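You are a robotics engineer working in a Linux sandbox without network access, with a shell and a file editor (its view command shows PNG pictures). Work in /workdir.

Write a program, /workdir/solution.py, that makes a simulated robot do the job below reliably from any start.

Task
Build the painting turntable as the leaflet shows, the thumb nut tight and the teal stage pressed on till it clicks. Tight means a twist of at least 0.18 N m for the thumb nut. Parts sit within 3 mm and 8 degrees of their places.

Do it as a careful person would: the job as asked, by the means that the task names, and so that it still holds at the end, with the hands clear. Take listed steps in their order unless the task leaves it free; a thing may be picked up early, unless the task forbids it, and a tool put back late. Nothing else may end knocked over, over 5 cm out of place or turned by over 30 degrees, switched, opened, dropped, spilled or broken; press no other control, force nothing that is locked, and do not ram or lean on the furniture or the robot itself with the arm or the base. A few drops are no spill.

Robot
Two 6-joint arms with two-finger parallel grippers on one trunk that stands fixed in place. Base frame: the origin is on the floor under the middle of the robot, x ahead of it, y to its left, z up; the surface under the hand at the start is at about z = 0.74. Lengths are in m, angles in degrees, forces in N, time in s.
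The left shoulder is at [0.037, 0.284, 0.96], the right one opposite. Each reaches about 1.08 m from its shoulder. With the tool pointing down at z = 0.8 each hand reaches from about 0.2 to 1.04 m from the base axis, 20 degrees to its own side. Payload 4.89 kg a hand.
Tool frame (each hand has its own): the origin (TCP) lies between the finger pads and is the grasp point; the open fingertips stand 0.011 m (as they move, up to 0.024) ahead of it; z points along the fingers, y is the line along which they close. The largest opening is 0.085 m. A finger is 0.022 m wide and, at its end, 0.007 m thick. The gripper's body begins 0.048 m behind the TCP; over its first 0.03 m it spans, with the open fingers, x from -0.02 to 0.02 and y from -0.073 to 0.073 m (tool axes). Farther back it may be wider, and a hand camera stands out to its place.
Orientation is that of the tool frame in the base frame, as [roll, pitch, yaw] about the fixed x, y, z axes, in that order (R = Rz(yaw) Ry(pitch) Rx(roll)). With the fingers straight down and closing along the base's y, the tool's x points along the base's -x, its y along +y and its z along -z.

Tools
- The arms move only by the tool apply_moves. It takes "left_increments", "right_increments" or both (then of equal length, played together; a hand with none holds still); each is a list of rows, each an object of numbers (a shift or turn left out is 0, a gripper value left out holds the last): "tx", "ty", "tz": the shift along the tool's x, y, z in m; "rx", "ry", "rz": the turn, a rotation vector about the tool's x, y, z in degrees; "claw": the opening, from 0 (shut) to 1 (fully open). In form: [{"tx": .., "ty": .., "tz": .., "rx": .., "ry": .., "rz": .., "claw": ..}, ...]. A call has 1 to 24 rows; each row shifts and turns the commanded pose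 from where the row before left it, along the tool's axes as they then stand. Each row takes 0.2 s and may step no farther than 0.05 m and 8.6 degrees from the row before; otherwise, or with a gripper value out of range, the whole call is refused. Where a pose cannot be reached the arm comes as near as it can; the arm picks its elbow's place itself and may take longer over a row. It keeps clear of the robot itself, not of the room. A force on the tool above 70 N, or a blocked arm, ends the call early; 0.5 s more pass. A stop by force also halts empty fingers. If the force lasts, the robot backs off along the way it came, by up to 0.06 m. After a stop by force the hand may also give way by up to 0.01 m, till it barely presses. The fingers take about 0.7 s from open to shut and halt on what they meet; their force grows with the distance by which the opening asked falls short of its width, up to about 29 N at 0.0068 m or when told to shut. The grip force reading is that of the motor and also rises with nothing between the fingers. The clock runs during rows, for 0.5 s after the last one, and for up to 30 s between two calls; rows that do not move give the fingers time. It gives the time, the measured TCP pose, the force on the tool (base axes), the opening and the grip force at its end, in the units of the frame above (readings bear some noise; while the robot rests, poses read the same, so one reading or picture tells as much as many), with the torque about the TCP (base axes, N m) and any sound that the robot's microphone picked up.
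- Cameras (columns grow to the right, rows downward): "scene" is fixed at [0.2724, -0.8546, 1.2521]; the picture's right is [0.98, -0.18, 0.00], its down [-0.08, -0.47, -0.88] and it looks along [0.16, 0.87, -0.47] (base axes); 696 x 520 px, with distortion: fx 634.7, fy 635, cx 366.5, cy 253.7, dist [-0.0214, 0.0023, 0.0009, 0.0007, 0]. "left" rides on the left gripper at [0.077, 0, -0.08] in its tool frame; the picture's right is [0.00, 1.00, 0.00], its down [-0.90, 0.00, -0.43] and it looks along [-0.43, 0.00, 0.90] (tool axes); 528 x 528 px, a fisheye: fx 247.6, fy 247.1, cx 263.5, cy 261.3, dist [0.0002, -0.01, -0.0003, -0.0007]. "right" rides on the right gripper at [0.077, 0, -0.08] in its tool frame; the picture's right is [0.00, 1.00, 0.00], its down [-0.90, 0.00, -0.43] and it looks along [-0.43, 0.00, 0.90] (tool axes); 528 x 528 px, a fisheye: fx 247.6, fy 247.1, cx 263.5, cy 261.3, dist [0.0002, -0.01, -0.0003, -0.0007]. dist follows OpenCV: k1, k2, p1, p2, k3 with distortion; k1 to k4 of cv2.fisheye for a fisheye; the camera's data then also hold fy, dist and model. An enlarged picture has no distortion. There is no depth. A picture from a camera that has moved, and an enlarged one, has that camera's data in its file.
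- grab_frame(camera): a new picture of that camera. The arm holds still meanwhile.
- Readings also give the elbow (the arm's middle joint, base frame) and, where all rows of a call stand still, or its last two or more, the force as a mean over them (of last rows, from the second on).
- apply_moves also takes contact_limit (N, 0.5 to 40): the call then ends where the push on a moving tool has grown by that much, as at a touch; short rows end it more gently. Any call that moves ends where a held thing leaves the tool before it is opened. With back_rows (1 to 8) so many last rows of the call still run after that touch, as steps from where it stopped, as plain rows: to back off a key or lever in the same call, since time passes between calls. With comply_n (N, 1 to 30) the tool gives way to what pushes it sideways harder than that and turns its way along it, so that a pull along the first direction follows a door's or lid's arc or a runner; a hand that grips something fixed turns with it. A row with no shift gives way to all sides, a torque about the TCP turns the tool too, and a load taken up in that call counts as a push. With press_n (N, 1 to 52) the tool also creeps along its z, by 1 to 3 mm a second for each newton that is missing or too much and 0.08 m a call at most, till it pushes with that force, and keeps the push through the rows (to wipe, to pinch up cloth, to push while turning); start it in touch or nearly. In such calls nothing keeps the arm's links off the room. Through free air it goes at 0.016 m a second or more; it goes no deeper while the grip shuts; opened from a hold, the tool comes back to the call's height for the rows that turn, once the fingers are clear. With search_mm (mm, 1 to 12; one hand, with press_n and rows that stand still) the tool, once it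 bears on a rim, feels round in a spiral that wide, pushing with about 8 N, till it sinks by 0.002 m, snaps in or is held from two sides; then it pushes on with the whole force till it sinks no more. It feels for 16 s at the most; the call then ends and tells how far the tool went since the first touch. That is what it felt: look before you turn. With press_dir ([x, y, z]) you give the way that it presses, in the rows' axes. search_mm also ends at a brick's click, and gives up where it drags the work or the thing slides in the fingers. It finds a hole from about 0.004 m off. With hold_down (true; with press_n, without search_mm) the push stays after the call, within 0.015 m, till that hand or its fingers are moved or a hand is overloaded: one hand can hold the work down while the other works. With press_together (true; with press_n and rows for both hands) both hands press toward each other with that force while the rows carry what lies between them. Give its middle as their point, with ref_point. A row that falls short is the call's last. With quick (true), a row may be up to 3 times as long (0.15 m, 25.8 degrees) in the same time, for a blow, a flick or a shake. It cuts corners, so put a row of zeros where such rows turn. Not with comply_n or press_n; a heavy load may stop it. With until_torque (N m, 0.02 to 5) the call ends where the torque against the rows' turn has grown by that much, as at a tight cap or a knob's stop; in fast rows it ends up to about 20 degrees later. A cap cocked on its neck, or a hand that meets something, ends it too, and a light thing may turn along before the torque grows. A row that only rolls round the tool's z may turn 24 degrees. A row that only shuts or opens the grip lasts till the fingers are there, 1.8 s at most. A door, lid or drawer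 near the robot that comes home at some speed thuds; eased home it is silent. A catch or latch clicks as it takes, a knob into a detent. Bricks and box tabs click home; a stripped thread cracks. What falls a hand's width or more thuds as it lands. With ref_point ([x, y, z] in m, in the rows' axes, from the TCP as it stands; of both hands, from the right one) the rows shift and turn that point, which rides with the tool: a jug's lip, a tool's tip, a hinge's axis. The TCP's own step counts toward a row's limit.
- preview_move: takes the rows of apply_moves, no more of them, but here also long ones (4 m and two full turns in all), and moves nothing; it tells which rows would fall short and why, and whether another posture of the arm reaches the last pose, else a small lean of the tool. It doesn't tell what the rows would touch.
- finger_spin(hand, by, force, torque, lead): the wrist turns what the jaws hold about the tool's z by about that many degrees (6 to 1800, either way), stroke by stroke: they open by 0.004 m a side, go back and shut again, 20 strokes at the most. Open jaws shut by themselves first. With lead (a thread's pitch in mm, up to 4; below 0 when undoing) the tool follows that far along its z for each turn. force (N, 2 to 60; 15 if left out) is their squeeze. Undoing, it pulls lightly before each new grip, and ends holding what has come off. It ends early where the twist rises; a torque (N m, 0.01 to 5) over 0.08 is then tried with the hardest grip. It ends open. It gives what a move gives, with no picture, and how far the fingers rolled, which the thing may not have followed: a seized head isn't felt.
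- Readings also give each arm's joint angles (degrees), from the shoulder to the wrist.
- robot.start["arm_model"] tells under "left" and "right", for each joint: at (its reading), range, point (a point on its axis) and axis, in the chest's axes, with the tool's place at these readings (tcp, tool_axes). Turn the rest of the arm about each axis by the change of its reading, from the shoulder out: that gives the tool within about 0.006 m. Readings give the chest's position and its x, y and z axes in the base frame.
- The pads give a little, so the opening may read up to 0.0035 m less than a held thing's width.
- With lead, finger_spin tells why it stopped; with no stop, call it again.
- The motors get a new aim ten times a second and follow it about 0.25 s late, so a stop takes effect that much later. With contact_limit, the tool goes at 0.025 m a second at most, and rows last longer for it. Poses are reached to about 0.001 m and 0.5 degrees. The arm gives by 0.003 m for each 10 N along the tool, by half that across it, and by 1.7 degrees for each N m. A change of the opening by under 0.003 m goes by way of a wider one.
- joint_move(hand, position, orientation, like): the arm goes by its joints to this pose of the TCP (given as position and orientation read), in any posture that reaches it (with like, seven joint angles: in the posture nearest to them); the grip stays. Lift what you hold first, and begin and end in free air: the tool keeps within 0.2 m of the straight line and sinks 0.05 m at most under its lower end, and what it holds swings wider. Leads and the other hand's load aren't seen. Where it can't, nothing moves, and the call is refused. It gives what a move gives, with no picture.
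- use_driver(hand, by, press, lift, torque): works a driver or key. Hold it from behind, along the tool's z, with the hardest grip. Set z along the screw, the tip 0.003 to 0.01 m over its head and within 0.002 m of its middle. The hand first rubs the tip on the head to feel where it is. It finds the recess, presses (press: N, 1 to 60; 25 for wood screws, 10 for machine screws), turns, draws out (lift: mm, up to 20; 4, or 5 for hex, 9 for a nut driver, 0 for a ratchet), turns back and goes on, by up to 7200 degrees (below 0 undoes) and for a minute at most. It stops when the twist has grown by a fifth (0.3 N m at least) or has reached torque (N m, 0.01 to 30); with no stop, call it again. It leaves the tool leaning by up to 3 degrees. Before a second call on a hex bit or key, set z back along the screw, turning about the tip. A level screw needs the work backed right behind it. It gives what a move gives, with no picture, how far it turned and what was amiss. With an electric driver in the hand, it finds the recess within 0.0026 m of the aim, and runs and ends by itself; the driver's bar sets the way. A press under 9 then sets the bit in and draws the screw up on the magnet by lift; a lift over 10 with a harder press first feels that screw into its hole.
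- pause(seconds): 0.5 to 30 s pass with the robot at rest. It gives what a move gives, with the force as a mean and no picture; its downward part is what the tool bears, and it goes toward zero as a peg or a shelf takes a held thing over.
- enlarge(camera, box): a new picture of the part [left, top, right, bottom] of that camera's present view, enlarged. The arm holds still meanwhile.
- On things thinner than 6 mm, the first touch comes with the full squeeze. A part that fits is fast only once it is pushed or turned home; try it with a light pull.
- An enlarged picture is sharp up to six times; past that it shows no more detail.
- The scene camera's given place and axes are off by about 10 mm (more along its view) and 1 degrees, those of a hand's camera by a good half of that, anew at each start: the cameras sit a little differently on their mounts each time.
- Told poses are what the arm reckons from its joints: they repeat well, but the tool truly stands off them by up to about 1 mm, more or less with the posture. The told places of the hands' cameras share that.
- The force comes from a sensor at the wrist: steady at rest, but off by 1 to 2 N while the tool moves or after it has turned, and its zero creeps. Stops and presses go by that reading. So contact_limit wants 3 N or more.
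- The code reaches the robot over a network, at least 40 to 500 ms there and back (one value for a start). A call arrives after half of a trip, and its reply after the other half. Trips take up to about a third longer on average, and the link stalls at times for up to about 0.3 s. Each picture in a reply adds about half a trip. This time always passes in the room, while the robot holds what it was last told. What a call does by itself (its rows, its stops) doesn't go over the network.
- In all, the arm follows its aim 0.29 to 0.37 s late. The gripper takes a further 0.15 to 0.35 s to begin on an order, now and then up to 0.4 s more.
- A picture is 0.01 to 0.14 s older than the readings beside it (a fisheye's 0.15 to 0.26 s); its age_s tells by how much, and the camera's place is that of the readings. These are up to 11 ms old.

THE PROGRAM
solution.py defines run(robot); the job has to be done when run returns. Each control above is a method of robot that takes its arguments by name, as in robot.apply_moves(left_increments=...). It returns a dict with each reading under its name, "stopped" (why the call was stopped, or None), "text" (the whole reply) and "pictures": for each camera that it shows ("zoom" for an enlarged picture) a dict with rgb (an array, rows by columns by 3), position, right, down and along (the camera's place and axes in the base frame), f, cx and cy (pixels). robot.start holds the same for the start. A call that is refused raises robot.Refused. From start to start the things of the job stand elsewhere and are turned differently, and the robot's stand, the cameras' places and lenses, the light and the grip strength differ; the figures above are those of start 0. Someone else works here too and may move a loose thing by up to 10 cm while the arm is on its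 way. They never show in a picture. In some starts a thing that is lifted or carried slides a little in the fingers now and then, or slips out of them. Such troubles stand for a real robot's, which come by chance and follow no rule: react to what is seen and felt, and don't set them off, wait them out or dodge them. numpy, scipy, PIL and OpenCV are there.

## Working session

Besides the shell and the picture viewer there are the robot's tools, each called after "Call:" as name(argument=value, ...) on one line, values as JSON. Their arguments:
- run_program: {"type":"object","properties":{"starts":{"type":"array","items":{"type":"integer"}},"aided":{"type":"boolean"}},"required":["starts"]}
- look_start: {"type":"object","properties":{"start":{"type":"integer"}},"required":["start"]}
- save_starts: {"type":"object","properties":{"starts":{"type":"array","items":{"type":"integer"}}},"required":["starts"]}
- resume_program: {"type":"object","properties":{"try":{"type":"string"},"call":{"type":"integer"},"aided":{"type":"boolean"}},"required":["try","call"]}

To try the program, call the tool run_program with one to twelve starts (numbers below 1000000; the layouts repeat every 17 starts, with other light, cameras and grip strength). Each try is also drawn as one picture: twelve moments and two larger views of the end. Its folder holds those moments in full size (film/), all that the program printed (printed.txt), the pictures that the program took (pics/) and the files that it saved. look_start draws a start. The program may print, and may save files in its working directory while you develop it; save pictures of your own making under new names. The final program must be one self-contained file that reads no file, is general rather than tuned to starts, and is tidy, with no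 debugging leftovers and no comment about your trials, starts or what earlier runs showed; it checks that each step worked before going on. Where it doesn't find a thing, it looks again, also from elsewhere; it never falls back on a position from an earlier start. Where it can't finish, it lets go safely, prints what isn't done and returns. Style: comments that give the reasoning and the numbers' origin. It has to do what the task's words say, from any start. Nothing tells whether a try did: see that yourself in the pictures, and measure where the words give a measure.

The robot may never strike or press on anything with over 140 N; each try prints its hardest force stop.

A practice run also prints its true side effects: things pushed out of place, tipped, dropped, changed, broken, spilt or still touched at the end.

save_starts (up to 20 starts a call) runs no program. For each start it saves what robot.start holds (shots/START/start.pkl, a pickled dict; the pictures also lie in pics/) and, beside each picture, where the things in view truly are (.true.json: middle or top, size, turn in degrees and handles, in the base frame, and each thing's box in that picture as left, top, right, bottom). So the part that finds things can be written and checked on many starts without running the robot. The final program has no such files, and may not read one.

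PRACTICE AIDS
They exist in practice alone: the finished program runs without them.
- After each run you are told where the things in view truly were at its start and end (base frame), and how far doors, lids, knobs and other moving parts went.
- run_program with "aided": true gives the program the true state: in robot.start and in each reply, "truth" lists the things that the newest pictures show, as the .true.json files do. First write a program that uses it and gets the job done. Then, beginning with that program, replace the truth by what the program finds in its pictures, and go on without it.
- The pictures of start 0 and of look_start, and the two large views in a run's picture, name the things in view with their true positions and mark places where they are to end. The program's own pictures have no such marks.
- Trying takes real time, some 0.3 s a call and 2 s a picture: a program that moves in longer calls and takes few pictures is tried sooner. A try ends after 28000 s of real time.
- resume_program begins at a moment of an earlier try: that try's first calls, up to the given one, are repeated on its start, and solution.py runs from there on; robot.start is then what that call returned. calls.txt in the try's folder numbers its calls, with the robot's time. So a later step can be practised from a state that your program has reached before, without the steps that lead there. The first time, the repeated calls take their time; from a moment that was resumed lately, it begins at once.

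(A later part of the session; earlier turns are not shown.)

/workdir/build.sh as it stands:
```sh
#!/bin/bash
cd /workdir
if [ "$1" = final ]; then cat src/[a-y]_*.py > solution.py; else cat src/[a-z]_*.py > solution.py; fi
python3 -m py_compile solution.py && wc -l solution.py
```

```bash
cd /workdir && cat src/c_find.py src/d_arm.py
```

```text
# ------------------------------------------------------------------------------------------
# Finding things
# ------------------------------------------------------------------------------------------

WORK_AREA = (0.19, -0.66, 1.08, 0.60)       # what the two arms reach of the table


def around(place, reach):
    return place[0] - reach, place[1] - reach, place[0] + reach, place[1] + reach


def ramp(x, zero, one):
    return np.clip((x - zero) / (one - zero), 0, 1).astype(np.float32)


def blur(image, sigma):
    return cv2.GaussianBlur(image.astype(np.float32), (0, 0), sigma)


class Leaflet:
    """The leaflet's stand. It is in the hands' way, and its print looks like the parts."""

    HALF_WIDTH, HEIGHT, DEPTH, SLOPE = 0.21, 0.265, 0.193, np.tan(np.radians(30))

    def __init__(self, views):
        self.foot, self.axes = np.array([0.0, 0.0, TABLE]), np.eye(3)
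        lights = [np.log(view.rgb.mean(2) + 20) for view in views]

        def edges(back, side, up, step):
            """The sideways change of light that each view sees at points of a leaning plane."""
            points = np.dstack([back + up * self.SLOPE, side, up]) @ self.axes.T + self.foot
            seen = np.array([view.shows(points, 4 * MM) for view in views])
            change = np.gradient([v.sample(points, i) for v, i in zip(views, lights)], axis=2)
            return np.tanh(change / step / 15) * seen, seen.sum(0)

        # The sheet is the leaning plane on which the print falls together in all views.
        step = 3 * MM
        x, y = np.mgrid[0.4:1.15:step, -0.65:0.6:step]
        agreement = np.zeros(x.shape)
        for up in np.arange(0.04, self.HEIGHT, 0.016):
            change, count = edges(x, y, 0 * x + up, step)
            agreement += (change.sum(0) ** 2 - (change ** 2).sum(0)) / (count + 1) ** 1.5
        along = np.arange(-self.HALF_WIDTH, self.HALF_WIDTH + 1e-6, step) / step
        found = []
        for yaw in np.arange(-25, 25.1, 0.5):
            rows = np.arange(-35, 36)[:, None] + along * np.tan(np.radians(yaw))
            score = cv2.filter2D(agreement, -1, ramp(np.abs(rows), 1.5, 0),
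                                 borderType=cv2.BORDER_CONSTANT)
            found.append((score.max(), x.flat[score.argmax()], y.flat[score.argmax()], yaw))
        _, self.foot[0], self.foot[1], yaw = max(found)
        self.axes = turn('z', yaw)

        # Its sides are the two lines, a sheet's width apart, that run all the way up.
        up, side = np.mgrid[0.02:0.25:0.004, -0.33:0.33:MM]
        change, count = edges(0 * up, side, up, MM)
        line = np.abs(change.sum(1)).sum(0) / (count.sum(0) + len(up))
        line = ndimage.uniform_filter1d(line, 9)
        width = int(2 * self.HALF_WIDTH / MM) - 4
        shift = side[0, np.argmax(line[width:] * line[:-width]) + width // 2]
        self.foot += shift * self.axes[:, 1]

    def distance(self, points):
        """How far points are from the wedge that the stand fills."""
        back, side, up = np.moveaxis((points - self.foot) @ self.axes, -1, 0)
        face = (up * self.SLOPE - back) / np.hypot(1, self.SLOPE)
        outside = np.maximum.reduce([face, -back, back - self.DEPTH, up - self.HEIGHT, 0 * up])
        return np.hypot(outside, np.maximum(np.abs(side) - self.HALF_WIDTH, 0))

    def hides(self, points, eye):
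        points, eye = (points - self.foot) @ self.axes, (eye - self.foot) @ self.axes
        normal = np.array([1, 0, -self.SLOPE])
        share = (eye @ normal) / (eye @ normal - np.maximum(points @ normal, 0))
        hit = eye + share[..., None] * (points - eye)
        return (points @ normal > 0.008) & (np.abs(hit[..., 1]) < self.HALF_WIDTH)


class Plan:
    """Views flattened onto a level plane and blended; what lies off that plane blurs away.

    Colours are relative to each view's typical colour, which takes out exposure and cast.
    """

    def __init__(self, views, height, area, step, leaflet=None):
        x, y = np.meshgrid(np.arange(area[0], area[2], step), np.arange(area[1], area[3], step),
                           indexing='ij')
        self.points, self.step = np.dstack([x, y, 0 * x + height]), step
        total, weights = np.full(self.points.shape, 1e-6), np.full(x.shape, 1e-6)
        for view in views:
            seen = view.shows(self.points, 3 * MM)
            if leaflet:
                seen &= ~leaflet.hides(self.points, view.eye)
            inset = cv2.distanceTransform(seen.astype(np.uint8), cv2.DIST_L2, 3) * step
            # A view's sharpness on the plane falls quickly with distance and slant.
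            weight = ramp(inset, 0, 0.02) / ((self.points - view.eye) ** 2).sum(2) ** 2
            total += view.sample(self.points) / view.typical * weight[..., None]
            weights += weight
        self.seen = (weights > 1e-3).astype(np.float32)
        self.rgb = (total / weights[..., None]).astype(np.float32)
        self.grey = self.rgb.mean(2)

    def ring(self, image, inner, outer, harmonic=None):
        """The mean of an image over a ring round each point; radii in mm."""
        reach = int(outer * MM / self.step) + 1
        dx, dy = np.mgrid[-reach:reach + 1, -reach:reach + 1]
        radius = np.hypot(dx, dy) * self.step / MM
        kernel = ((radius >= inner) & (radius <= outer)).astype(np.float32)
        kernel /= kernel.sum()
        if harmonic:
            kernel *= harmonic(6 * np.arctan2(dy, dx))
        return cv2.filter2D(image, -1, kernel)

    def spokes(self, image, radius, count):
        """The image at count places on a circle round each point; radius in mm."""
        shifts = radius * MM / self.step * np.exp(2j * np.pi * np.arange(count) / count)
        return np.array([cv2.warpAffine(image, np.array([[1, 0, s.real], [0, 1, s.imag]]),
                                        image.shape[::-1], borderMode=cv2.BORDER_REPLICATE)
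                         for s in shifts])

    def tinted(self, hue, spread):
        hsv = cv2.cvtColor(self.rgb, cv2.COLOR_RGB2HSV)
        return ramp(np.abs(hsv[..., 0] - hue), spread + 6, spread) * ramp(hsv[..., 1], 0.12, 0.28)

    def coloured(self, part):
        if part is COLLAR:
            return ramp(self.grey, 0.55, 0.45)
        return self.tinted(*{CAGE.name: (23, 12), NUT.name: (49, 15), STAGE.name: (175, 20)}[part.name])

    def likeness(self, part):
        """How much each point looks like the part's middle (1 is a clear find), and its yaw."""
        yaw = np.zeros(self.grey.shape)
        light = np.log(blur(self.grey, 1.5 * MM / self.step) + 0.02)
        if part is BASE:                    # dark in the middle and at the rim, light outside
            outside = np.sort(self.spokes(self.ring(light, 0, 6), 92, 12), axis=0)[2]
            score = np.minimum(outside - self.ring(light, 62, 72),
                               outside - self.ring(light, 10, 36)) / 0.7
        elif part is CAGE:                  # orange, six times round
            orange = self.coloured(CAGE)
            six = self.ring(orange, 20, 63, np.cos) + 1j * self.ring(orange, 20, 63, np.sin)
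            score = np.abs(six) / 0.25 * self.ring(orange, 7, 14)
            yaw = np.degrees(np.angle(six)) / 6
        elif part is BALL:                  # a glint in a round, grey disc; O-rings are black
            rim = np.sort(self.spokes(light, 7.5, 12), axis=0)
            score = np.tanh((self.ring(light, 0, 3.5) - rim[7]) / 0.2)
            bands = [self.ring(light, 4.5 * k ** 0.5, 4.5 * (k + 1) ** 0.5) for k in range(4)]
            variance = self.ring(light ** 2, 0, 9) - self.ring(light, 0, 9) ** 2
            score *= ramp(np.var(bands, axis=0) / (variance + 1e-4), 0.05, 0.4)
            score *= ramp(rim[-1] - rim[0], 0.8, 0.5)
            score *= ramp(self.ring(ramp(self.grey, 0.55, 0.45), 5, 8), 0.6, 0.35)
            score *= ramp(self.ring(self.tinted(35, 25), 5, 13), 0.35, 0.2)
            score *= ramp(self.ring(np.ptp(self.rgb, axis=2), 0, 8), 0.25, 0.12)
        elif part is PLATTER:               # a step down to the outside, all round
            steps = self.spokes(light, 71, 36) - self.spokes(light, 78, 36)
            score = np.clip(steps / 0.04, -1, 1).mean(0) * ramp(self.ring(light, 20, 70), -0.4, -0.1)
        elif part is COLLAR:
            score = (np.median(self.spokes(light, 21, 12), axis=0)
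                     - self.spokes(light, 9, 8).max(0)) / 0.9
            score *= 1 - self.ring(self.tinted(35, 25) * ramp(self.rgb[..., 0], 0.5, 0.6), 5, 11)
        elif part is NUT:
            gold = self.coloured(NUT)
            score = self.ring(gold, 6, 12) - 1.5 * self.ring(gold, 20, 26)
        else:
            teal = self.coloured(STAGE)
            score = (self.ring(teal, 0, 27) - 0.5 * self.ring(teal, 29, 36)
                     - self.ring(teal, 50, 60))
        # Parts lie on something light: the table, a pan or the platter.
        ground = np.median(self.spokes(light, part.radius / MM + 18, 12), axis=0)
        in_view = ramp(self.ring(self.seen, 0, 15), 0.9, 1)
        return score * in_view * (0.4 + 0.6 * ramp(ground, -0.5, -0.25)), yaw


def candidates(views, part, area, floor, leaflet=None):
    """Likely poses of a part that stands on the floor given, each with its score, best first."""
    face = {'cage': 0.006, 'platter': 0.005, 'ball': 0.012}.get(part.name, part.height)
    step = float(np.clip((area[3] - area[1]) / 400, 0.7 * MM, 1.5 * MM))
    plan = Plan(views, floor + face, area, step * (1.7 if part.radius > 0.05 else 1), leaflet)
    score, yaw = plan.likeness(part)
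    score = blur(score, 0.8)
    peaks = (score == ndimage.maximum_filter(score, int(2.4 * part.radius / plan.step)))
    found = [(float(score[at]), np.array([*plan.points[at][:2], floor, 0, 0, yaw[at]]))
             for at in zip(*np.nonzero(peaks & (score > 0.2)))]
    return sorted(found, key=lambda item: -item[0])


def glints(view, pose):
    """Whether a ball lies here: it mirrors the lamps as small bright spots, flat steel does not."""
    plan = Plan([view], pose[2] + 0.011, around(pose, 0.01), 0.25 * MM)
    spots = cv2.morphologyEx(plan.rgb[..., 2], cv2.MORPH_TOPHAT,
                             cv2.getStructuringElement(cv2.MORPH_ELLIPSE, (17, 17)))
    return spots[norm(plan.points[..., :2] - pose[:2], axis=2) < 4 * MM].max() > 0.18


def fallen(view, part, area, floor):
    """Poses in which a small part, askew or fallen over, would fill a patch of its colour."""
    plan = Plan([view], floor + part.radius, area, 0.7 * MM)
    _, patches, sizes, middles = cv2.connectedComponentsWithStats(
        (plan.coloured(part) > 0.5).astype(np.uint8))
    a = np.linspace(0, 2 * np.pi, 24, endpoint=False)
    drums = [(wall.radius, wall.foot, wall.top) for wall in part.walls + [SLEEVE] * (part is STAGE)]
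    shape = np.array([[(radius * np.cos(t), radius * np.sin(t), z) for t in a for z in heights]
                      for radius, *heights in drums])
    attitudes = [(0, 180)] * (part is STAGE) + [
        (yaw, tilt) for yaw in range(-180, 180, 6)
        for tilt in ([15, 80] if part is STAGE else [20] + [90] * (abs(yaw + 3) < 90))]

    def match(patch, yaw, tilt):
        """The pose with this attitude that is centred on the patch, and how well the two overlap."""
        pose = np.r_[area[:2] + middles[patch][::-1] * plan.step, 0, turn('z', yaw)[:, 1] * -tilt]
        pose[2] = floor - posed(shape, pose)[..., 2].min()
        for _ in range(2):
            mask = np.zeros(patches.shape, np.uint8)
            cells = (view.behind(posed(shape, pose), floor + part.radius)[..., :2] - area[:2]) / plan.step
            for drum in np.round(cells[..., ::-1]).astype(np.int32):
                cv2.fillConvexPoly(mask, cv2.convexHull(drum), 1)
            inside = cv2.findNonZero(mask)
            if inside is None:
                return 0, pose
            pose[:2] += (middles[patch] - inside[:, 0].mean(0))[::-1] * plan.step
        common = (patches[mask > 0] == patch).sum()
        return common / (len(inside) + sizes[patch, -1] - common), pose

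    shares = sizes[:, -1] * plan.step ** 2 / (np.pi * part.radius ** 2)
    best = [max((match(patch, *attitude) for attitude in attitudes), key=lambda item: item[0])
            for patch in np.flatnonzero((shares > 0.4) & (shares < 2))]
    return [pose for overlap, pose in best if overlap > 0.8]


# ------------------------------------------------------------------------------------------
# The arms. A station is a pose of a hand: x, y, z of the TCP, yaw and lean.
# ------------------------------------------------------------------------------------------

WIDE = 0.085                        # the largest opening
WRIST = 0.242                       # from the TCP back to the wrist joint
LOW = TABLE + 0.135                 # with the TCP this high, hand and load clear the spindle
HIGH = TABLE + 0.3                  # and this high, the fingers clear the leaflet
REST = [{'tx': 0.0}] * 2            # lets the arm settle, since pictures lag the readings


def hand_axes(yaw, lean):
    """The tool's axes: fingers down, turned about the vertical, leaned about the closing line."""
    return turn('z', yaw) @ np.diag([-1.0, 1.0, -1.0]) @ turn('y', lean)


def raised(station, by):
    return station + np.r_[0, 0, by, np.zeros(len(station) - 3)]


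class Load:
    """A part in the fingers: where its middle is in the tool frame, and the lean that levels it."""

    def __init__(self, part, pose, arm):
        self.part, self.origin, self.origin_yaw = part, pose, arm.here[3]
        self.update(pose, arm)
        self.middle[1] = 0.0                # the fingers centre what they grip

    def update(self, pose, arm):
        up = spin(pose[3:]) @ UP
        self.middle = (pose[:3] + up * self.part.height / 2 - arm.position) @ arm.axes
        self.lean = np.degrees(np.arcsin(up @ arm.axes[:, 0]))
        self.yaw = pose[5] - arm.here[3]

    def pose(self, arm):
        foot = arm.position + arm.axes @ self.middle - UP * self.part.height / 2
        return np.r_[foot, 0, 0, (self.yaw + arm.here[3] + 30) % 60 - 30]

    def station(self, place, height, yaw):
        """The station at which the part is level, with its foot at this place and height."""
        middle = np.r_[place[:2], height + self.part.height / 2]
        return np.r_[middle - hand_axes(yaw, self.lean) @ self.middle, yaw, self.lean]


class Arm:
    def __init__(self, robot, side, readings):
        self.robot, self.side, self.readings = robot, side, readings
        self.sign = 1 if side == 'left' else -1
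        self.lens = readings['pictures'][side]
        self.shoulder = np.array(readings['arm_model'][side]['point'][0][:2])
        self.mount = np.zeros(6)
        self.load = None
        self.heard = ''

    def read(self, name):
        return np.array(self.readings[f'{self.side}_{name}'])

    @property
    def position(self):
        return self.read('position')

    @property
    def axes(self):
        return turn('xyz', self.read('orientation'))

    @property
    def here(self):
        """The hand's station; the joints tell how far a yaw beyond half a turn has gone."""
        joints, axes = self.read('joint angles'), self.axes
        rough = self.sign * (joints[6] - joints[0])
        yaw = np.degrees(np.arctan2(-axes[0, 1], axes[1, 1]))
        return np.r_[self.position, rough + (yaw - rough + 180) % 360 - 180,
                     np.degrees(np.arcsin(axes[2, 0]))]

    def overreach(self, station):
        """The level shift that brings a station into the ring that the wrist reaches."""
        wrist = station[:3] - WRIST * hand_axes(*station[3:])[:, 2]
        out = wrist[:2] - self.shoulder
        farthest = 0.1 + np.sqrt(0.795 ** 2 - (wrist[2] - 0.96) ** 2)
        return np.r_[out * (np.clip(norm(out), 0.295, farthest) / norm(out) - 1), 0, 0, 0]

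    def least_lean(self, *places):
        """The smallest lean with which the hand reaches all these (place, yaw), low down."""
        return min(sorted(range(-34, 35, 2), key=abs), key=lambda lean: sum(
            norm(self.overreach(np.r_[place[:2], LOW, yaw, lean])) for place, yaw in places))

    def yaw_range(self, place):
        """The yaws that the wrist allows; the forearm's plane passes 0.134 m beside the shoulder."""
        out = place[:2] - self.shoulder
        plane = np.degrees(np.arctan2(out[1], out[0]) + self.sign * np.arcsin(0.134 / norm(out)))
        return plane - 152, plane + 152

    def over(self, place, height, yaw=0.0):
        return np.r_[place[:2], height, yaw, self.least_lean((place, yaw))]

    def play(self, rows, **options):
        """Runs the rows; tells whether a limit given among the options ended them."""
        for first in range(0, len(rows), 24):
            options[f'{self.side}_increments'] = rows[first:first + 24]
            reply = self.robot.apply_moves(**options)
            self.readings.update(reply)
            self.heard += str(reply.get('heard', ''))
            stop = reply['stopped']
            if stop and 'asked' not in stop:
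                raise Mishap(stop)
            if self.load and not self.holds(self.load.part):
                raise Mishap('it left the fingers')
            if stop:
                return True
        return False

    def rows(self, stations, step):
        """Rows through the stations, bent round what the arm cannot reach."""
        rows, position, axes = [], self.position, self.axes
        for start, end in zip([self.here, *stations], stations):
            path = np.array([start] + [s + self.overreach(s) for s in np.linspace(start, end, 20)])
            change = np.diff(path, axis=0)
            length = np.maximum(norm(change[:, :3], axis=1) / step, norm(change[:, 3:], axis=1) / 7.5)
            length = np.r_[0, np.cumsum(length + 1e-9)]
            for at in np.linspace(0, length[-1], int(np.ceil(length[-1])) + 1)[1:]:
                station = np.array([np.interp(at, length, column) for column in path.T])
                shift, next_axes = (station[:3] - position) @ axes, hand_axes(*station[3:])
                twist = Rotation.from_matrix(axes.T @ next_axes).as_rotvec(degrees=True)
                rows.append(dict(zip(('tx', 'ty', 'tz', 'rx', 'ry', 'rz'),
                                     np.r_[shift, twist].tolist())))
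                position, axes = station[:3], next_axes
        return rows

    def move(self, *stations, opening=None, wary=False):
        """Goes through free air; where that is not sure (wary), slowly and feeling for a touch."""
        rows = self.rows(stations, 0.02 if self.load else 0.04)
        if opening:
            rows[0]['claw'] = opening / WIDE
        if self.play(rows + REST, **({'contact_limit': 7} if wary else {})):
            raise Mishap('the hand met something on its way')
        if norm((stations[-1] + self.overreach(stations[-1]))[:3] - self.position) > 0.015:
            raise Mishap('the arm fell short')

    def align(self, station, within=0.35 * MM):
        """The joints have some play, so a pose is reached closely only by correcting it."""
        for _ in range(5):
            if self.play(self.rows([station], 4 * MM), contact_limit=6):
                raise Mishap('the hand met something on its way')
            if gap(self.position, station) < within:
                return

    def lower(self, height):
        """Straight down at 1 cm/s, to this height of the TCP or to a touch."""
        return self.play(self.rows([raised(self.here, height - self.position[2])], 2 * MM),
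                         contact_limit=4)

    def rise(self):
        if self.position[2] < LOW - 0.01:
            self.move(raised(self.here, LOW - self.position[2]))

    def fingers(self, opening):
        self.play([{'claw': float(min(opening / WIDE, 1))}])

    def holds(self, part):
        return abs(self.read('opening') - part.width) < 3 * MM

    def take(self, part, pose):
        self.fingers(0)
        if not self.holds(part):
            raise Mishap('the fingers missed it')
        self.load = Load(part, pose, self)
        self.rise()

    def release(self):
        self.load = None
        self.fingers(self.read('opening') + 0.01)

    def view(self, picture):
        cover = None
        if self.load and self.load.part is not CAGE:
            cover = self.position + self.axes @ self.load.middle, self.load.part.radius
        return View(picture, self.position, self.axes, float(self.read('opening')), self.mount,
                    cover)

    def glance(self):
        return self.view(self.robot.grab_frame(camera=self.side)['pictures'][self.side])

    def look(self, place, radius):
        """An enlarged picture of all within radius of a point."""
        a = np.linspace(0, 2 * np.pi, 16, endpoint=False)
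        points = place[:3] + radius * np.c_[np.cos(a), np.sin(a), 0 * a]
        at = self.view(self.lens).project(points)
        size = np.array(self.lens['rgb'].shape[1::-1])
        half = np.clip(np.ptp(at, axis=0).max() / 2, size.min() / 12, size.min() / 2)
        middle = np.clip((at.min(0) + at.max(0)) / 2, half, size - half)
        box = [int(round(x)) for x in (*(middle - half), *(middle + half))]
        return self.view(self.robot.enlarge(camera=self.side, box=box)['pictures']['zoom'])

    def look_at(self, part, pose, margin=0.015):
        return self.look(raised(pose, 0.7 * part.height), part.radius + margin)
```

```bash
cd /workdir && sed -n 1,420p src/e_job.py
```

```text
# ------------------------------------------------------------------------------------------
# The job
# ------------------------------------------------------------------------------------------

TRIES = 6
SAME = 0.012                        # two sightings this close together are of one thing
PLAY = 0.014                        # the fingers come down this much wider than the part
# How far above its seat a part comes to rest when merely set down: the nut in the chamfer of
# its thread, the stage on its catches.
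LOOSE = {NUT.name: 0.007, STAGE.name: 0.0015}


class Job:
    def __init__(self, robot):
        self.robot, self.readings = robot, dict(robot.start)
        self.left, self.right = (Arm(robot, side, self.readings) for side in ('left', 'right'))
        self.arm = self.left                # the one at work; the other is parked
        self.leaflet = None
        self.front = np.inf                 # nothing tall stands nearer than this x
        self.axis = None                    # x and y of the spindle
        self.disc = BASE                    # what shows where that is; the platter hides the base
        self.cage = None                    # its pose on the spindle
        self.guesses = {}                   # for each kind of part, where to look for it first
        self.visits = []                    # places to which a hand went down and got nothing
        self.upset = set()                  # parts that left the fingers unplanned
        self.free_spot = None               # where the platter lay: level and clear
        self.slips = 0                      # of the fingers round the seated nut

    def steps(self):
        return [('find the parts', self.survey),
                ('set the cage on the base', lambda: self.add(CAGE)),
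                ('put six balls in the cage', self.fill_cage),
                ('set the platter on the balls', lambda: self.add(PLATTER)),
                ('set the collar on the spindle', lambda: self.add(COLLAR)),
                ('start the thumb nut', lambda: self.add(NUT)),
                ('tighten the thumb nut', self.tighten_nut),
                ('set the stage on the platter', lambda: self.add(STAGE)),
                ('press the stage till it clicks', self.press_stage)]

    def attempt(self, name, action, *arguments):
        """Gives the action's result, or None after a mishap, with the hand made empty."""
        try:
            return action(*arguments)
        except (Mishap, self.robot.Refused) as mishap:
            print(f'{name}: {mishap}')
        self.let_go()

    # ---- getting about

    def travel(self, goal, opening=None):
        """Beyond the leaflet's foot, where tall things stand, the hand only goes straight in."""
        arm = self.arm
        arm.rise()
        out, back = (np.r_[min(s[0], self.front), s[1:]] for s in (arm.here, goal))
        if norm(arm.position - goal[:3]) > 0.04 or goal[0] <= self.front:
            if arm.position[0] > self.front + 5 * MM:
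                arm.move(out, wary=True)
            arm.move(back, opening=opening)
        if goal[0] > self.front:
            arm.move(goal, opening=opening, wary=True)

    def park(self):
        self.travel(np.array([0.42, 0.55 * self.arm.sign, HIGH, 0, 0]))

    def use(self, arm):
        if arm is not self.arm:
            self.park()
            self.arm = arm
        return arm

    def arm_for(self, part, place):
        """The arm on the side of the part's pan, unless the place is too far across for it."""
        own, other = (self.left, self.right)[::1 if part in (CAGE, BALL) else -1]
        return self.use(own if gap(place, own.shoulder) < 0.95 and place[1] * own.sign > -0.27
                        else other)

    def let_go(self):
        """Puts back what the hand holds where it came from, and lifts the hand."""
        arm, load = self.arm, self.arm.load
        for _ in range(3):
            self.readings.update(self.robot.pause(seconds=1))
            try:
                if arm.load and arm.holds(load.part):
                    home = load.station(load.origin, load.origin[2], load.origin_yaw)
                    self.travel(raised(home, LOW - home[2]))
                    arm.lower(home[2] - MM)
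                if load:
                    self.guesses[load.part.name].insert(0, load.pose(arm))
                    self.upset.add(load.part.name)
                arm.release()
                return arm.rise()
            except (Mishap, self.robot.Refused) as mishap:
                print(f'letting go: {mishap}')

    # ---- finding and measuring

    def survey(self):
        views = []
        for arm, x, y in ((self.left, 0.7, 0.22), (self.left, 0.46, 0.33), (self.right, 0.7, -0.22),
                          (self.right, 0.5, -0.12), (self.right, 0.46, -0.42), (self.left, 0.52, 0.05)):
            arm.move(np.array([x, y, HIGH + 0.04, 0, 0]), opening=WIDE)
            views.append(arm.glance())
        self.read_survey(views, [BASE])
        for arm in (self.right, self.left):
            self.use(arm)
            if not any(self.attempt('calibration', self.calibrate_camera) for _ in range(TRIES)):
                raise GiveUp('the base could not be measured')
        self.read_survey(views, [CAGE, BALL, PLATTER, COLLAR, NUT, STAGE])

    def read_survey(self, views, parts):
        self.leaflet = leaflet = Leaflet(views)
        self.front = leaflet.foot[0] - leaflet.HALF_WIDTH * abs(leaflet.axes[0, 1]) - 0.025
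        middle = leaflet.foot - [0.17, 0, 0]    # of the bench; far from it, finds are less likely
        for part in parts:
            found = candidates(views, part, WORK_AREA, TABLE if part is BASE else BENCH, leaflet)
            found.sort(key=lambda item: gap(item[1], middle) / 2 - min(item[0], 0.7))
            self.guesses[part.name] = [pose for _, pose in found if part is BASE
                                       or self.floor(pose) == BENCH][:8 if part is BALL else 3]

    def calibrate_camera(self):
        """Views from two heights, from the side and turned both ways fix all of the mount."""
        arm, views, poses = self.arm, [], []
        arm.mount[:] = 0
        base = next(self.sightings(BASE))
        self.guesses[BASE.name].insert(0, base)
        for x, y, z, yaw in ((0, 0, 0.1, 0), (-0.05, 0, 0, -90), (0, 0.06 * arm.sign, 0, 0),
                             (-0.05, 0, 0, 90), (0, 0, -0.009, 0)):
            self.travel(arm.over(base[:2] + [x, y], LOW + z, yaw))
            views.append(arm.look_at(BASE, base, 0.025))
            found = candidates(views[-1:], BASE, around(base, 0.13), TABLE)
            if not found:
                raise Mishap('the base is no longer where it was seen')
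            poses.append(fit(views[-1], BASE, found[0][1], reach=8 * MM, rise=0.015, tilt=1)[0])
        base, support = calibrate(views, poses)
        if support < 0.65:
            raise Mishap('the views of the base disagree')
        self.axis = base[:2]
        return True

    def floor(self, place):
        """The height of what a loose part lies on: table or pan, or else the turntable."""
        if gap(place, self.axis) > BASE.radius:
            return BENCH
        return CAGE.seat if self.disc is BASE else STAGE.seat

    def sightings(self, part):
        """Looks from above where the part is thought to be, then everywhere; yields its poses.

        A find counts once two views from different places agree on it, which shows that it
        lies on the bench and is not some detail of a tall thing.
        """
        guesses = self.guesses[part.name]
        first = guesses[0] if guesses else self.arm.position
        grid = sorted(((self.front + x, y) for x in (-0.3, -0.1, 0.1)
                       for y in np.arange(-0.55, 0.5, 0.2)), key=lambda place: gap(place, first))
        grid += [(x - 0.05, y + 0.1) for x, y in grid]
        looks = 0
        while grid:
            looks += 1
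            place = (guesses if guesses and looks < 10 else grid).pop(0)
            poses = self.look_down(part, place, 0.035)
            guesses[:] = poses[1:] + [guess for guess in guesses if gap(guess, place) > 0.04
                                      and all(gap(guess, pose) > SAME for pose in poses)]
            for pose in [pose for pose in poses if self.visited(pose) < 3][:3]:
                if gap(pose, place) < SAME or any(gap(pose, again) < SAME
                                                  for again in self.look_down(part, pose, -0.035)):
                    yield pose
        raise GiveUp(f'no {part.name} is to be found within reach')

    def visited(self, place):
        return sum(gap(place, visit) < SAME for visit in self.visits)

    def look_down(self, part, place, aside):
        arm = self.arm if part is self.disc else self.arm_for(part, place)
        x = np.clip(place[0], 0.37, self.front)
        lean = np.clip(150 * (x - place[0]), -25, 0)        # points the fingers at a far place
        self.travel(np.array([x, place[1] + aside, HIGH, 0, lean]), WIDE)
        reach = 0.125 + part.radius         # a thing may have been moved by 0.1 m
        return self.pick_out(arm.look(np.r_[place[:2], TABLE], reach), part, place, reach)

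    def pick_out(self, view, part, place, reach):
        """The poses of a part that a view shows round a place, the nearest first."""
        area = around(place, reach + 0.02)
        floors = [part.seat] if part is self.disc else [BENCH, self.floor(self.axis)]
        found = [(score, pose) for floor in floors
                 for score, pose in candidates([view], part, area, floor, self.leaflet)
                 if part is self.disc or self.loose(view, part, pose, floor)]
        poses = []
        for score, guess in sorted(found, key=lambda item: -item[0])[:8 if part is BALL else 3]:
            pose, support = fit_loose(view, part, guess)
            if support > (0.55 if part is BALL else 0.45):
                poses.append(pose if part.radius > 0.05 else grounded(view, part, pose, guess[2]))
            elif part is BALL and score > 0.62:     # it mirrors the table, so its outline is faint
                poses.append(guess)
        if part.name in self.upset and part in (COLLAR, NUT, STAGE):
            if not poses or self.visited(poses[0]) > 1:
                poses = [pose for floor in floors for pose in fallen(view, part, area, floor)
                         if self.loose(view, part, pose, floor)] or poses
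        return sorted(poses, key=lambda pose: gap(pose, place))

    def loose(self, view, part, pose, floor):
        """Whether a find lies on this floor and is neither the spindle nor a ball in its pocket."""
        height = floor + part.height / 2
        known = [*view.behind(np.linspace([*self.axis, height], [*self.axis, SPINDLE_TIP]), height),
                 *(self.pockets() if part is BALL else [])]
        return self.floor(pose) == floor and min(gap(pose, place) for place in known) > 0.008

    def fetch(self, part):
        """Finds a loose part and takes it in the hand."""
        guesses = self.guesses[part.name]
        for guess in self.sightings(part):
            self.visits.append(guess)
            guesses.insert(0, guess)
            arm = self.arm_for(part, guess)
            self.travel(arm.over(guess, LOW), part.width + PLAY)
            view = arm.look_at(part, guess, 0.04 if part.radius < 0.05 else 0.02)
            for pose in self.pick_out(view, part, guess, part.radius + 0.03)[:1]:
                if part.radius < 0.05 and pose[3:].any():
                    self.stand_up(part, pose)
                    continue
                self.pick_up(part, pose, view)
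                for places in (guesses, self.visits):
                    places[:] = [place for place in places if gap(place, guess) > SAME]
                return

    def watch_base(self, station):
        """Measures the spindle's place from station(), which depends on it; gives the view."""
        arm = self.arm
        for _ in range(4):
            self.travel(station(), None if arm.load else WIDE)
            guess = np.r_[self.axis, self.disc.seat, 0, 0, 0]
            view = arm.look_at(self.disc, guess)
            pose, support = fit(view, self.disc, guess, rise=0.3 * MM)
            if support > 0.35:
                self.axis = pose[:2]
                return view
            near = self.pick_out(arm.look(guess, 0.19), self.disc, guess, 0.19)
            if not near and arm.load:
                raise Mishap('the base is no longer where it was')
            self.guesses[self.disc.name].insert(0, guess)
            self.axis = (near[0] if near else next(self.sightings(self.disc)))[:2]
        raise Mishap('the base could not be measured')

    def over_base(self):
        return self.arm.over(self.axis, LOW + 0.01)

    def watch_load(self):
        """Measures the part in the fingers, where it may have slid."""
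        arm, part = self.arm, self.arm.load.part
        expected = arm.load.pose(arm)
        view = arm.look_at(part, expected, 0.012)
        pose, support = fit(view, part, expected, reach=2 * MM, rise=0.2 * MM)
        if norm((pose - expected)[:3] * [1, 1, 0.5]) > 0.8 * MM or support < 0.5:
            pose, support = fit(view, part, expected, reach=6 * MM, rise=4 * MM,
                                tilt=0 if part is BALL else 3)
            if support > 0.4:
                arm.load.update(pose, arm)

    # ---- picking up

    def grips(self, part, pose, view):
        """Ways to grip a part, as (yaw, lean, offset along the fingers' width), best first."""
        arm, opening = self.arm, part.width + PLAY
        plan = Plan([view], pose[2] + 0.006, around(pose, 0.045), 0.5 * MM)
        # Sharp edges round a small part are rims or neighbours on which a finger would land.
        slope = np.hypot(*np.gradient(np.log(blur(plan.grey, 1.2) + 0.05)))
        clutter = ramp(slope, 0.02, 0.05) * (part.radius < 0.02)
        for z in pose[2] + np.linspace(*((0.006, 0.013) if part is BALL else (0, part.height)), 4):
            beside = view.behind(plan.points, z)[..., :2] - pose[:2]
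            clutter *= norm(beside, axis=2) > part.radius + 2 * MM
        # The hand as spheres (x, y, z, radius): fingers, links, body, wrist and camera.
        spheres = np.array([(0, side * y, z, radius) for side in (-1, 1) for y, z, radius in (
            (opening / 2 + 0.005, 0.014, 0.012), (opening / 2 + 0.018, -0.025, 0.02),
            (0.048, -0.06, 0.025), (0, -0.11, 0.05), (0, -0.2, 0.06))] + [(0.08, 0, -0.09, 0.035)])
        posts = [(self.axis, 0.006, SPINDLE_TIP)] + [
            (stage, STAGE.radius, PAN + STAGE.height)
            for stage in self.guesses[STAGE.name][:1] if part is not STAGE]
        ways = []
        for yaw in range(-90, 91, 10):
            # All but a ball keep their lean till they are set down. To a part that lies askew
            # the hand leans along, and closes where that part is level.
            askew = np.degrees(spin(pose[3:]) @ UP @ turn('z', yaw))
            lean = arm.least_lean((pose, yaw), *[(self.axis, 0)] * (part is not BALL)) + askew[0]
            ahead, side = np.moveaxis((plan.points - pose[:3]) @ turn('z', yaw), 2, 0)[:2]
            for offset in np.array([0, 3, -3, 6, -6]) * MM:
                station = self.grip_station(part, pose, yaw, lean, offset)
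                under = (np.abs(ahead - offset) < 0.0125) & (np.abs(side) < opening / 2 + 0.014)
                points = station[:3] + spheres[:, :3] @ hand_axes(yaw, lean).T
                room = np.min([self.leaflet.distance(points)] + [
                    np.hypot(np.maximum(norm(points[:, :2] - at[:2], axis=1) - radius, 0),
                             np.maximum(points[:, 2] - top, 0)) for at, radius, top in posts], axis=0)
                shallow = (0.011 + offset * np.sign(lean)) * np.sin(np.radians(abs(lean))) > 3.2 * MM
                cost = (20 * clutter[under].mean() + abs(yaw) / 300 + abs(lean) / 30 + 5 * shallow
                        + abs(offset + np.clip(lean / 4, -6, 6) * MM) / 0.015 + abs(askew[1]) / 3
                        + max(0.008 - (room - spheres[:, 3]).min(), 0) / 0.004
                        + norm(arm.overreach(station)) / MM)
                ways.append((cost, yaw, lean, offset))
        distinct = []
        for _, *grip in sorted(ways):
            if all(abs(grip[0] - other[0]) > 15 for other in distinct):
                distinct.append(grip)
        return distinct

    @staticmethod
    def grip_station(part, pose, yaw, lean, offset):
        """A leaning hand grips higher up, since one corner of each fingertip comes lower."""
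        axes, up = hand_axes(yaw, lean), spin(pose[3:]) @ UP
        height = part.tips + offset * up @ axes[:, 0] + 0.011 * abs(up @ axes[:, 0])
        return np.r_[pose[:3] + height * up - axes @ [offset, 0, fingertip(part.width)], yaw, lean]

    def pick_up(self, part, pose, view):
        arm, grips = self.arm, self.grips(part, pose, view)
        # A grip that has failed here once is not tried again.
        for grip in grips[max(self.visited(pose) - 1, 0):][:3]:
            station = self.grip_station(part, pose, *grip)
            self.travel(raised(station, LOW - station[2]), part.width + PLAY)
            arm.move(raised(station, 0.032), wary=True)
            pose = self.measure_closely(part, pose)
            station = self.grip_station(part, pose, *grip)
            arm.align(raised(station, 0.022), 0.6 * MM)
            arm.lower(station[2])
            if arm.position[2] - station[2] < 2.5 * MM:
                return arm.take(part, pose)
        raise Mishap('the fingers find no room beside it')

    def stand_up(self, part, pose):
        """Tips a fallen part toward upright, by 65 degrees at most; it falls the rest of the way.

        The hand can lean 20 degrees with its camera down and 45 with its camera up.
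        """
        arm, share = self.arm, min(norm(pose[3:]) / 65, 1)
        yaw = np.clip(np.degrees(np.arctan2(pose[3], -pose[4])), *arm.yaw_range(pose))
        held = part._replace(width=2 * SLEEVE.radius) if part is STAGE else part
        point = posed(UP * min(part.height / 2, 0.012), pose)
        station = np.r_[point - hand_axes(yaw, -20 * share)[:, 2] * (fingertip(held.width) - 4 * MM),
                        yaw, -20 * share]
        self.travel(raised(station, LOW - station[2]), part.width + PLAY)
        arm.align(raised(station, 0.04), MM)
        arm.lower(station[2])
        arm.take(held, pose)
        arm.load.lean = 45 * share
        self.set_aside(-90)

    def measure_closely(self, part, guess):
        view = self.arm.look_at(part, guess)
        pose, support = fit_loose(view, part, guess)
        if support < (0.62 if part.radius < 0.05 else 0.5):
            raise Mishap('it is no longer where it was seen')
        # A small outline's size tells the height only roughly (a ball's reads 1 mm low), but well
        # enough to tell what the part lies on.
        height = pose[2] + MM * (part is BALL)
        floor = min((TABLE, PAN, PAN + 0.005, CAGE.seat, STAGE.seat), key=lambda z: abs(z - height))
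        if part.radius < 0.05 and abs(floor - height) < 3 * MM:
            return grounded(view, part, pose, floor)
        return pose

    # ---- the parts that go on the spindle

    def add(self, part):
        for _ in range(TRIES):
            self.attempt(part.name, self.bring, part)
            if self.attempt(part.name, self.on_spindle, part) is not None:
                return
        raise GiveUp(f'the {part.name} would not go on')

    def bring(self, part):
        self.fetch(part)
        arm, yaw = self.arm, 0
        arm.heard = ''
        if part is PLATTER:
            if self.free_spot is None:
                self.free_spot = arm.load.origin
            yaw = 90 * arm.sign             # the camera leads the way and sees past the platter
        if part is NUT:
            if abs(arm.load.lean) > 3:      # the wrist can spin it only with the hand upright
                self.set_aside(0)
                self.fetch(NUT)
                arm = self.arm
            yaw = arm.yaw_range(self.axis)[1]
        self.lower_on_spindle(yaw)
        if part is NUT:
            # Most of a turn, with the arm's give as a light spring, and the thread holds the nut.
            pose = arm.load.pose(arm)
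            arm.play(arm.rows([arm.load.station(pose, pose[2] - 1.5 * MM, yaw - angle)
                               for angle in range(0, 302, 7)], 0.02))
        arm.release()
        arm.rise()

    def set_aside(self, yaw):
        """Sets the part in the hand down where there is room to grip it anew."""
        arm, part = self.arm, self.arm.load.part
        station = arm.load.station(self.free_spot, self.free_spot[2], yaw)
        self.travel(raised(station, LOW - station[2]))
        arm.move(raised(station, 0.025), wary=True)
        arm.lower(station[2] - MM)
        self.guesses[part.name].insert(0, arm.load.pose(arm))
        arm.release()
        arm.fingers(2 * part.radius + PLAY)

    def lower_on_spindle(self, yaw):
        arm, load, part = self.arm, self.arm.load, self.arm.load.part
        rest = part.seat + LOOSE.get(part.name, 0)
        aside = [0, 0.12 * arm.sign * (part is PLATTER)]
        for shift in np.array([(0, 0), (0, 0), (1, 0), (-1, 0), (0, 1), (0, -1)]) * MM:
            self.watch_base(lambda: load.station(self.axis + aside, SPINDLE_TIP + 0.035, yaw))
            self.watch_load()
            arm.move(load.station(self.axis + shift, SPINDLE_TIP + 0.02, yaw))
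            # The part is lined up anew above each edge that it has to pass.
            stops = [edge + 4 * MM for edge in (SPINDLE_TIP, SHOULDER) if edge > rest]
            for start, end in zip(stops, stops[1:] + [rest - 2 * MM]):
                arm.align(load.station(self.axis + shift, start, yaw))
                if arm.lower(load.station(self.axis, end, yaw)[2]):
                    break
            if load.pose(arm)[2] < rest + (1.3 if part is NUT else 4) * MM:
                return
        raise Mishap('it catches on the spindle')

    def on_spindle(self, part):
```

```bash
cd /workdir && sed -n 421,900p src/e_job.py; cat src/z_dev.py; cat dev/zz_drop.py
```

```text
        """The height of the part's foot if a picture shows it on the spindle, else None."""
        arm, loose = self.arm, LOOSE.get(part.name, 0)
        self.travel(self.over_base(), WIDE)
        guess = np.r_[self.axis, part.seat + loose / 2, 0, 0, 0]
        if part is PLATTER:
            pose, support = fit(arm.look_at(part, guess), part, guess, rise=3 * MM, tilt=1)
            if support > 0.6 and gap(pose, guess) < 6 * MM and abs(pose[2] - part.seat) < 3 * MM:
                self.disc, self.axis = PLATTER, pose[:2]
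                return pose[2]
            return None
        view = self.watch_base(self.over_base)
        if part is CAGE:
            return CAGE.seat if self.watch_cage(view) else None
        guess[:2] = self.axis
        pose, support = fit(arm.look_at(part, guess), part, guess, rise=loose / 2 + 2 * MM)
        if (support > 0.55 and gap(pose, guess) < 2.5 * MM
                and abs(pose[2] - guess[2]) < loose / 2 + 3 * MM):
            return pose[2]
        return None

    # ---- the balls

    def watch_cage(self, view):
        """Measures the cage, which turns freely; tells whether it is on the spindle."""
        _, yaws = Plan([view], CAGE.seat + 0.006, around(self.axis, 0.07), 1.5 * MM).likeness(CAGE)
        guess = np.r_[self.axis, CAGE.seat, 0, 0, yaws[len(yaws) // 2, len(yaws) // 2]]
        pose, support = fit(view, CAGE, guess, reach=3 * MM, rise=0.3 * MM)
        if support < 0.3 or gap(pose, self.axis) > 3 * MM:
            return False
        self.cage = pose
        return True

    def pockets(self):
        return posed(np.c_[POCKETS, np.zeros(6)], self.cage)

    def empty_pockets(self):
        """The way from the spindle to each pocket that has no ball."""
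        view = self.watch_base(self.over_base)
        if not self.watch_cage(view):
            raise Mishap('the cage is not seen on the base')
        return [pocket[:2] - self.axis for pocket in self.pockets() if not glints(view, pocket)]

    def fill_cage(self):
        for _ in range(len(POCKETS) + 2 * TRIES):
            empty = self.attempt(BALL.name, self.empty_pockets)
            if empty == []:
                return
            if empty:
                self.attempt(BALL.name, self.bring_ball, empty[0])
        raise GiveUp('the balls would not go in')

    def bring_ball(self, spoke):
        self.fetch(BALL)
        arm, load = self.arm, self.arm.load
        # The fingers close along the race, give or take 30 degrees, and so clear the spindle.
        yaw = (np.degrees(np.arctan2(spoke[1], spoke[0])) + 90) % 180 - 90
        yaw -= np.clip(yaw, -30, 30)
        load.lean = arm.least_lean((self.axis + spoke, yaw))
        view = self.watch_base(lambda: load.station(self.axis + spoke, SPINDLE_TIP + 0.03, yaw))
        if not self.watch_cage(view):
            raise Mishap('the cage is not seen on the base')
        self.watch_load()
        pocket = min(self.pockets(), key=lambda pocket: gap(pocket, self.axis + spoke))
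        station = load.station(pocket, BALL.seat, yaw)
        arm.align(raised(station, 0.014), 0.5 * MM)
        # The fingertips end just above the pocket's ring; the ball drops the last few mm.
        height = max(station[2], CAGE.seat + 0.0088 + fingertip(BALL.width)
                     + 0.011 * abs(np.sin(np.radians(load.lean))))
        arm.lower(height)
        if arm.position[2] > height + 3 * MM:
            raise Mishap('it does not go into its pocket')
        arm.release()
        arm.rise()

    # ---- tightening and pressing

    def tighten_nut(self):
        if not any(self.attempt(NUT.name, self.run_nut_down) for _ in range(TRIES)):
            raise GiveUp('the thumb nut would not tighten')

    def run_nut_down(self):
        arm = self.arm
        if self.on_spindle(NUT) is None:
            self.add(NUT)
        yaw = arm.yaw_range(self.axis)[1]
        pose = np.r_[self.axis, NUT.seat + 0.005, 0, 0, 0]
        self.travel(np.r_[self.axis, LOW, yaw, 0], NUT.width + 0.01)
        for _ in range(25):
            pose, support = fit(arm.look_at(NUT, pose), NUT, pose, reach=3 * MM, rise=3 * MM)
            if support < 0.5 or gap(pose, arm.position) > 5 * MM:
                raise Mishap('it is not under the hand')
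            self.axis = pose[:2]
            # The torque reading drifts as the wrist turns, so the seat is felt only in a short
            # stroke. The nut's height tells how long a stroke is safe without feeling.
            stroke = float(np.clip((pose[2] - NUT.seat - 0.2 * MM) / PITCH * 360, 48, 300))
            arm.align(self.grip_station(NUT, pose, yaw, 0, 0), 0.6 * MM)
            self.bear_on_nut()
            if stroke > 48:
                arm.play([{'rz': stroke / 16}] * 16, until_torque=0.8)
                seated = False
            else:
                seated = arm.play([{'rz': stroke / 8}] * 8, until_torque=0.17)
            arm.release()
            back = arm.here[3] - yaw
            count = int(abs(back) / 23) + 1
            arm.play([{'rz': float(back / count)}] * count + [{'tz': -1.5 * MM}] + REST)
            if seated and self.twist_tight():
                height = self.on_spindle(NUT)
                return height is not None and height < NUT.seat + 2 * MM
        return False

    def bear_on_nut(self):
        """Grips, and bears down by some 5 N, so that the base does not turn on the table."""
        self.arm.fingers(0)
        self.arm.play([{'tz': 1.5 * MM}])

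    def twist_tight(self):
        """Turns the seated nut on in small steps; tells whether it is tight.

        The aim is 0.28 N m: the 0.18 asked for, and more than the sensor's error on top. A weak
        grip slips round the knurl before that, so the aim comes down after each such slip.
        """
        arm, twists = self.arm, [0.0, 0.0]
        aim, zero = max(0.28 - 0.02 * self.slips, 0.2), arm.read('torque')[2]
        self.bear_on_nut()
        while len(twists) < 18 and np.mean(twists[-2:]) < aim:
            arm.play([{'rz': 2.0}] + REST)
            twists.append(arm.read('torque')[2] - zero)
        arm.release()
        self.slips += 1
        return np.mean(twists[-2:]) >= aim

    def press_stage(self):
        if not any(self.attempt(STAGE.name, self.push_stage, force) for force in (14, 20, 28, 40)):
            raise GiveUp('the stage would not click on')

    def push_stage(self, force):
        arm = self.arm
        station = arm.over(self.axis, LOW)
        self.travel(station, 0.02)
        top = STAGE.seat + STAGE.height + fingertip(0.02)
        arm.lower(top)
        arm.play(REST * 5, press_n=force, press_dir=(-UP @ arm.axes).tolist())
        arm.rise()
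        height = self.on_spindle(STAGE)
        if height is None:
            self.add(STAGE)
        return height is not None and ('snap' in arm.heard or 'click' in arm.heard)


def run(robot):
    job = Job(robot)
    steps = job.steps()
    try:
        while steps:
            steps[0][1]()
            steps.pop(0)
        print('The turntable is built.')
    except (GiveUp, Mishap, robot.Refused) as reason:
        print(f'Stopped: {reason}. Not done: {"; ".join(name for name, _ in steps)}.')
        job.let_go()
    job.attempt('parking', job.park)


# ---------------- development logging
import pickle, sys, time, builtins, traceback
np.set_printoptions(precision=1, suppress=True, linewidth=220)
LOG=[];TR=[None];JOB=[None];NC=[0];_f=open('trace.txt','w')
def T(*a):
    builtins.print('[%d %.0f]'%(NC[0],JOB[0].readings['time'] if JOB[0] else 0),*a,file=_f,flush=True)
def print(*a):
    T('!!',*a);builtins.print('[%d]'%NC[0],*[str(x)[:150] for x in a])
class Spy:
    def __init__(s,r): s.r=r;s.start=r.start;s.Refused=r.Refused
    def __getattr__(s,n):
        def f(**k):
            r=getattr(s.r,n)(**k);NC[0]+=1
            if r.get('pictures'): TR[0]=r.get('truth')
            if r.get('stopped') or r.get('heard'): T('  stop',str(r.get('stopped'))[:110],'heard',r.get('heard'))
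            return r
        return f
def _true(part,pose):
    n={'thumb nut':'nut'}.get(part.name,part.name)
    t=[t for t in TR[0] or [] if t['name'].split()[-1]==n and 'centre' in t]
    if not t: return ''
    t=min(t,key=lambda t:gap(t['centre'],pose))
    z=t['centre'][2]-part.height/2 if part is not BASE else .74
    return 'err %s tilt %s'%((pose[:3]-[*t['centre'][:2],z])*1e3,t['tilt'])
def _wrap(name):
    old=getattr(Arm,name)
    def f(self,*a,**k):
        v=old(self,*a,**k);fr=sys._getframe(1)
        if fr.f_code.co_name=='look_at': fr=fr.f_back
        v.n=len(LOG)
        LOG.append(dict(tag=fr.f_code.co_name,call=NC[0],cam=self.side,lens={k:x for k,x in v.lens.items() if k!='rgb'},args=(v.position,v.axes,v.opening,v.mount.copy(),v.cover),truth=TR[0],fits=[],load=self.load.part.name if self.load else None,axis=JOB[0].axis))
        return v
    setattr(Arm,name,f)
_wrap('look');_wrap('glance')
_fit=fit
def fit(view,part,pose,**k):
    p,s=_fit(view,part,pose,**k);fr=sys._getframe(1)
    if fr.f_code.co_name=='fit_loose': fr=fr.f_back
    LOG[view.n]['fits'].append((part.name,np.array(pose),k,p.copy(),s))
    if s>.35 or fr.f_code.co_name!='pick_out' or fr.f_locals['score']>.55: T('  fit',fr.f_code.co_name,part.name,'sc %.2f'%fr.f_locals.get('score',0) if 'score' in fr.f_locals else '','sup %.2f'%s,p[:3]*1e3,p[3:] if k.get('tilt') or part is CAGE else '','d',(p-pose)[:3]*1e3,_true(part,p))
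    return p,s
_sp=glints
def glints(v,p):
    s=_sp(v,p)
    if len(p)==6: return s
    LOG[v.n].setdefault('sp',[]).append((p,s))
    if len(LOG[v.n]['sp'])==6: T('  pockets',[int(x[1]) for x in LOG[v.n]['sp']])
    return s
def _tr(cls,name,after):
    old=getattr(cls,name)
    def f(self,*a,**k):
        r=old(self,*a,**k);T(name,after(self,r,*a));return r
    setattr(cls,name,f)
_tr(Arm,'align',lambda s,r,st,*a:(s.position-st[:3])*1e3)
_tr(Arm,'lower',lambda s,r,h:'%s short %.1f F %s %s'%(r,(s.position[2]-h)*1e3,s.read('contact_force'),'load-axis %s'%((s.load.pose(s)[:3]-[*JOB[0].axis,s.load.part.seat])*1e3) if s.load else ''))
_tr(Arm,'fingers',lambda s,r,o:'%.1f -> %.1f F %s T %.2f z %.1f G %.1f'%(o*1e3,s.read('opening')*1e3,s.read('contact_force'),s.read('torque')[2],s.position[2]*1e3,s.read('gripper_force')))
_tr(Job,'grips',lambda s,r,p,*a:'%s %s %s'%(s.arm.side,p.name,[(a,round(b),round(c*1e3)) for a,b,c in r[:3]]))
_tr(Job,'calibrate_camera',lambda s,r:np.round(s.arm.mount,2).tolist())
_tr(Job,'read_survey',lambda s,r,*a:'front %.3f %s'%(s.front,{k:[tuple(np.round(g[:2],2).tolist()) for g in v] for k,v in s.guesses.items()}))
_tr(Job,'on_spindle',lambda s,r,p:'%s %s'%(p.name,r))
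_tr(Job,'twist_tight',lambda s,r:r)
_su=Job.stand_up
def su(s,p,q): T('stand_up',p.name,q[:3]*1e3,q[3:]);return _su(s,p,q)
Job.stand_up=su
_play=Arm.play
def play(self,rows,**k):
    r=_play(self,rows,**k)
    if ['rz'] in map(list,rows): T('  roll',len(rows),r,'T',np.round(self.read('torque'),2).tolist(),'F',self.read('contact_force'),'j7',self.read('joint angles')[6],'op',self.read('opening')*1e3)
    return r
Arm.play=play
_init=Job.__init__
def init(s,r): _init(s,r);JOB[0]=s
Job.__init__=init
_run=run
def run(robot):
    t0=time.time()
    try: _run(Spy(robot))
    except Exception: builtins.print(traceback.format_exc()[-900:]);T(traceback.format_exc())
    finally:
        j=JOB[0];pickle.dump(dict(log=LOG,leaf=(j.leaflet.foot,j.leaflet.axes) if j.leaflet else None),open('log.pkl','wb'))
    builtins.print('real %.0f sim %.0f pics %d'%(time.time()-t0,j.readings['time'],len(LOG)))


# ---------------- development only: the wrapper itself lets go of parts, to test the recovery
import random, os
RND=random.Random(os.urandom(8))
TODO={'cage':RND.random()<.6,'ball':2,'platter':RND.random()<.7,'collar':1,'thumb nut':1,'stage':2}
_move=Arm.move
def move(self,*st,opening=None,wary=False):
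    fr=sys._getframe(1);names=[]
    while fr: names.append(fr.f_code.co_name);fr=fr.f_back
    L=self.load
    if L and TODO[L.part.name] and not wary and 'let_go' not in names and (RND.random()<.3 if 'pick_up' in names else 'watch_base' in names):
        TODO[L.part.name]-=1
        rows=self.rows(st,.02);k=RND.randrange(len(rows))
        rows=rows[:k+4];rows[k]['claw']=(L.part.width+.004)/WIDE;self.load=None
        self.play(rows+REST);self.fingers(0);self.load=L
        v=self.glance();n={'thumb nut':'nut'}.get(L.part.name,L.part.name)
        t=[t for t in TR[0] or [] if t['name'].split()[-1]==n]
        t=min(t,key=lambda t:gap(t['centre'],self.position)) if t else None
        raise Mishap('DROP %s'%('r %.0f z %.0f tilt %s'%(gap(t['centre'],JOB[0].axis)*1e3,t['centre'][2]*1e3,t['tilt']) if t else '?'))
    _move(self,*st,opening=opening,wary=wary)
Arm.move=move
```

```bash
cd /workdir && ./build.sh && cat dev/zz_drop.py >> solution.py && python3 -m py_compile solution.py
```

```text
1407 solution.py
```

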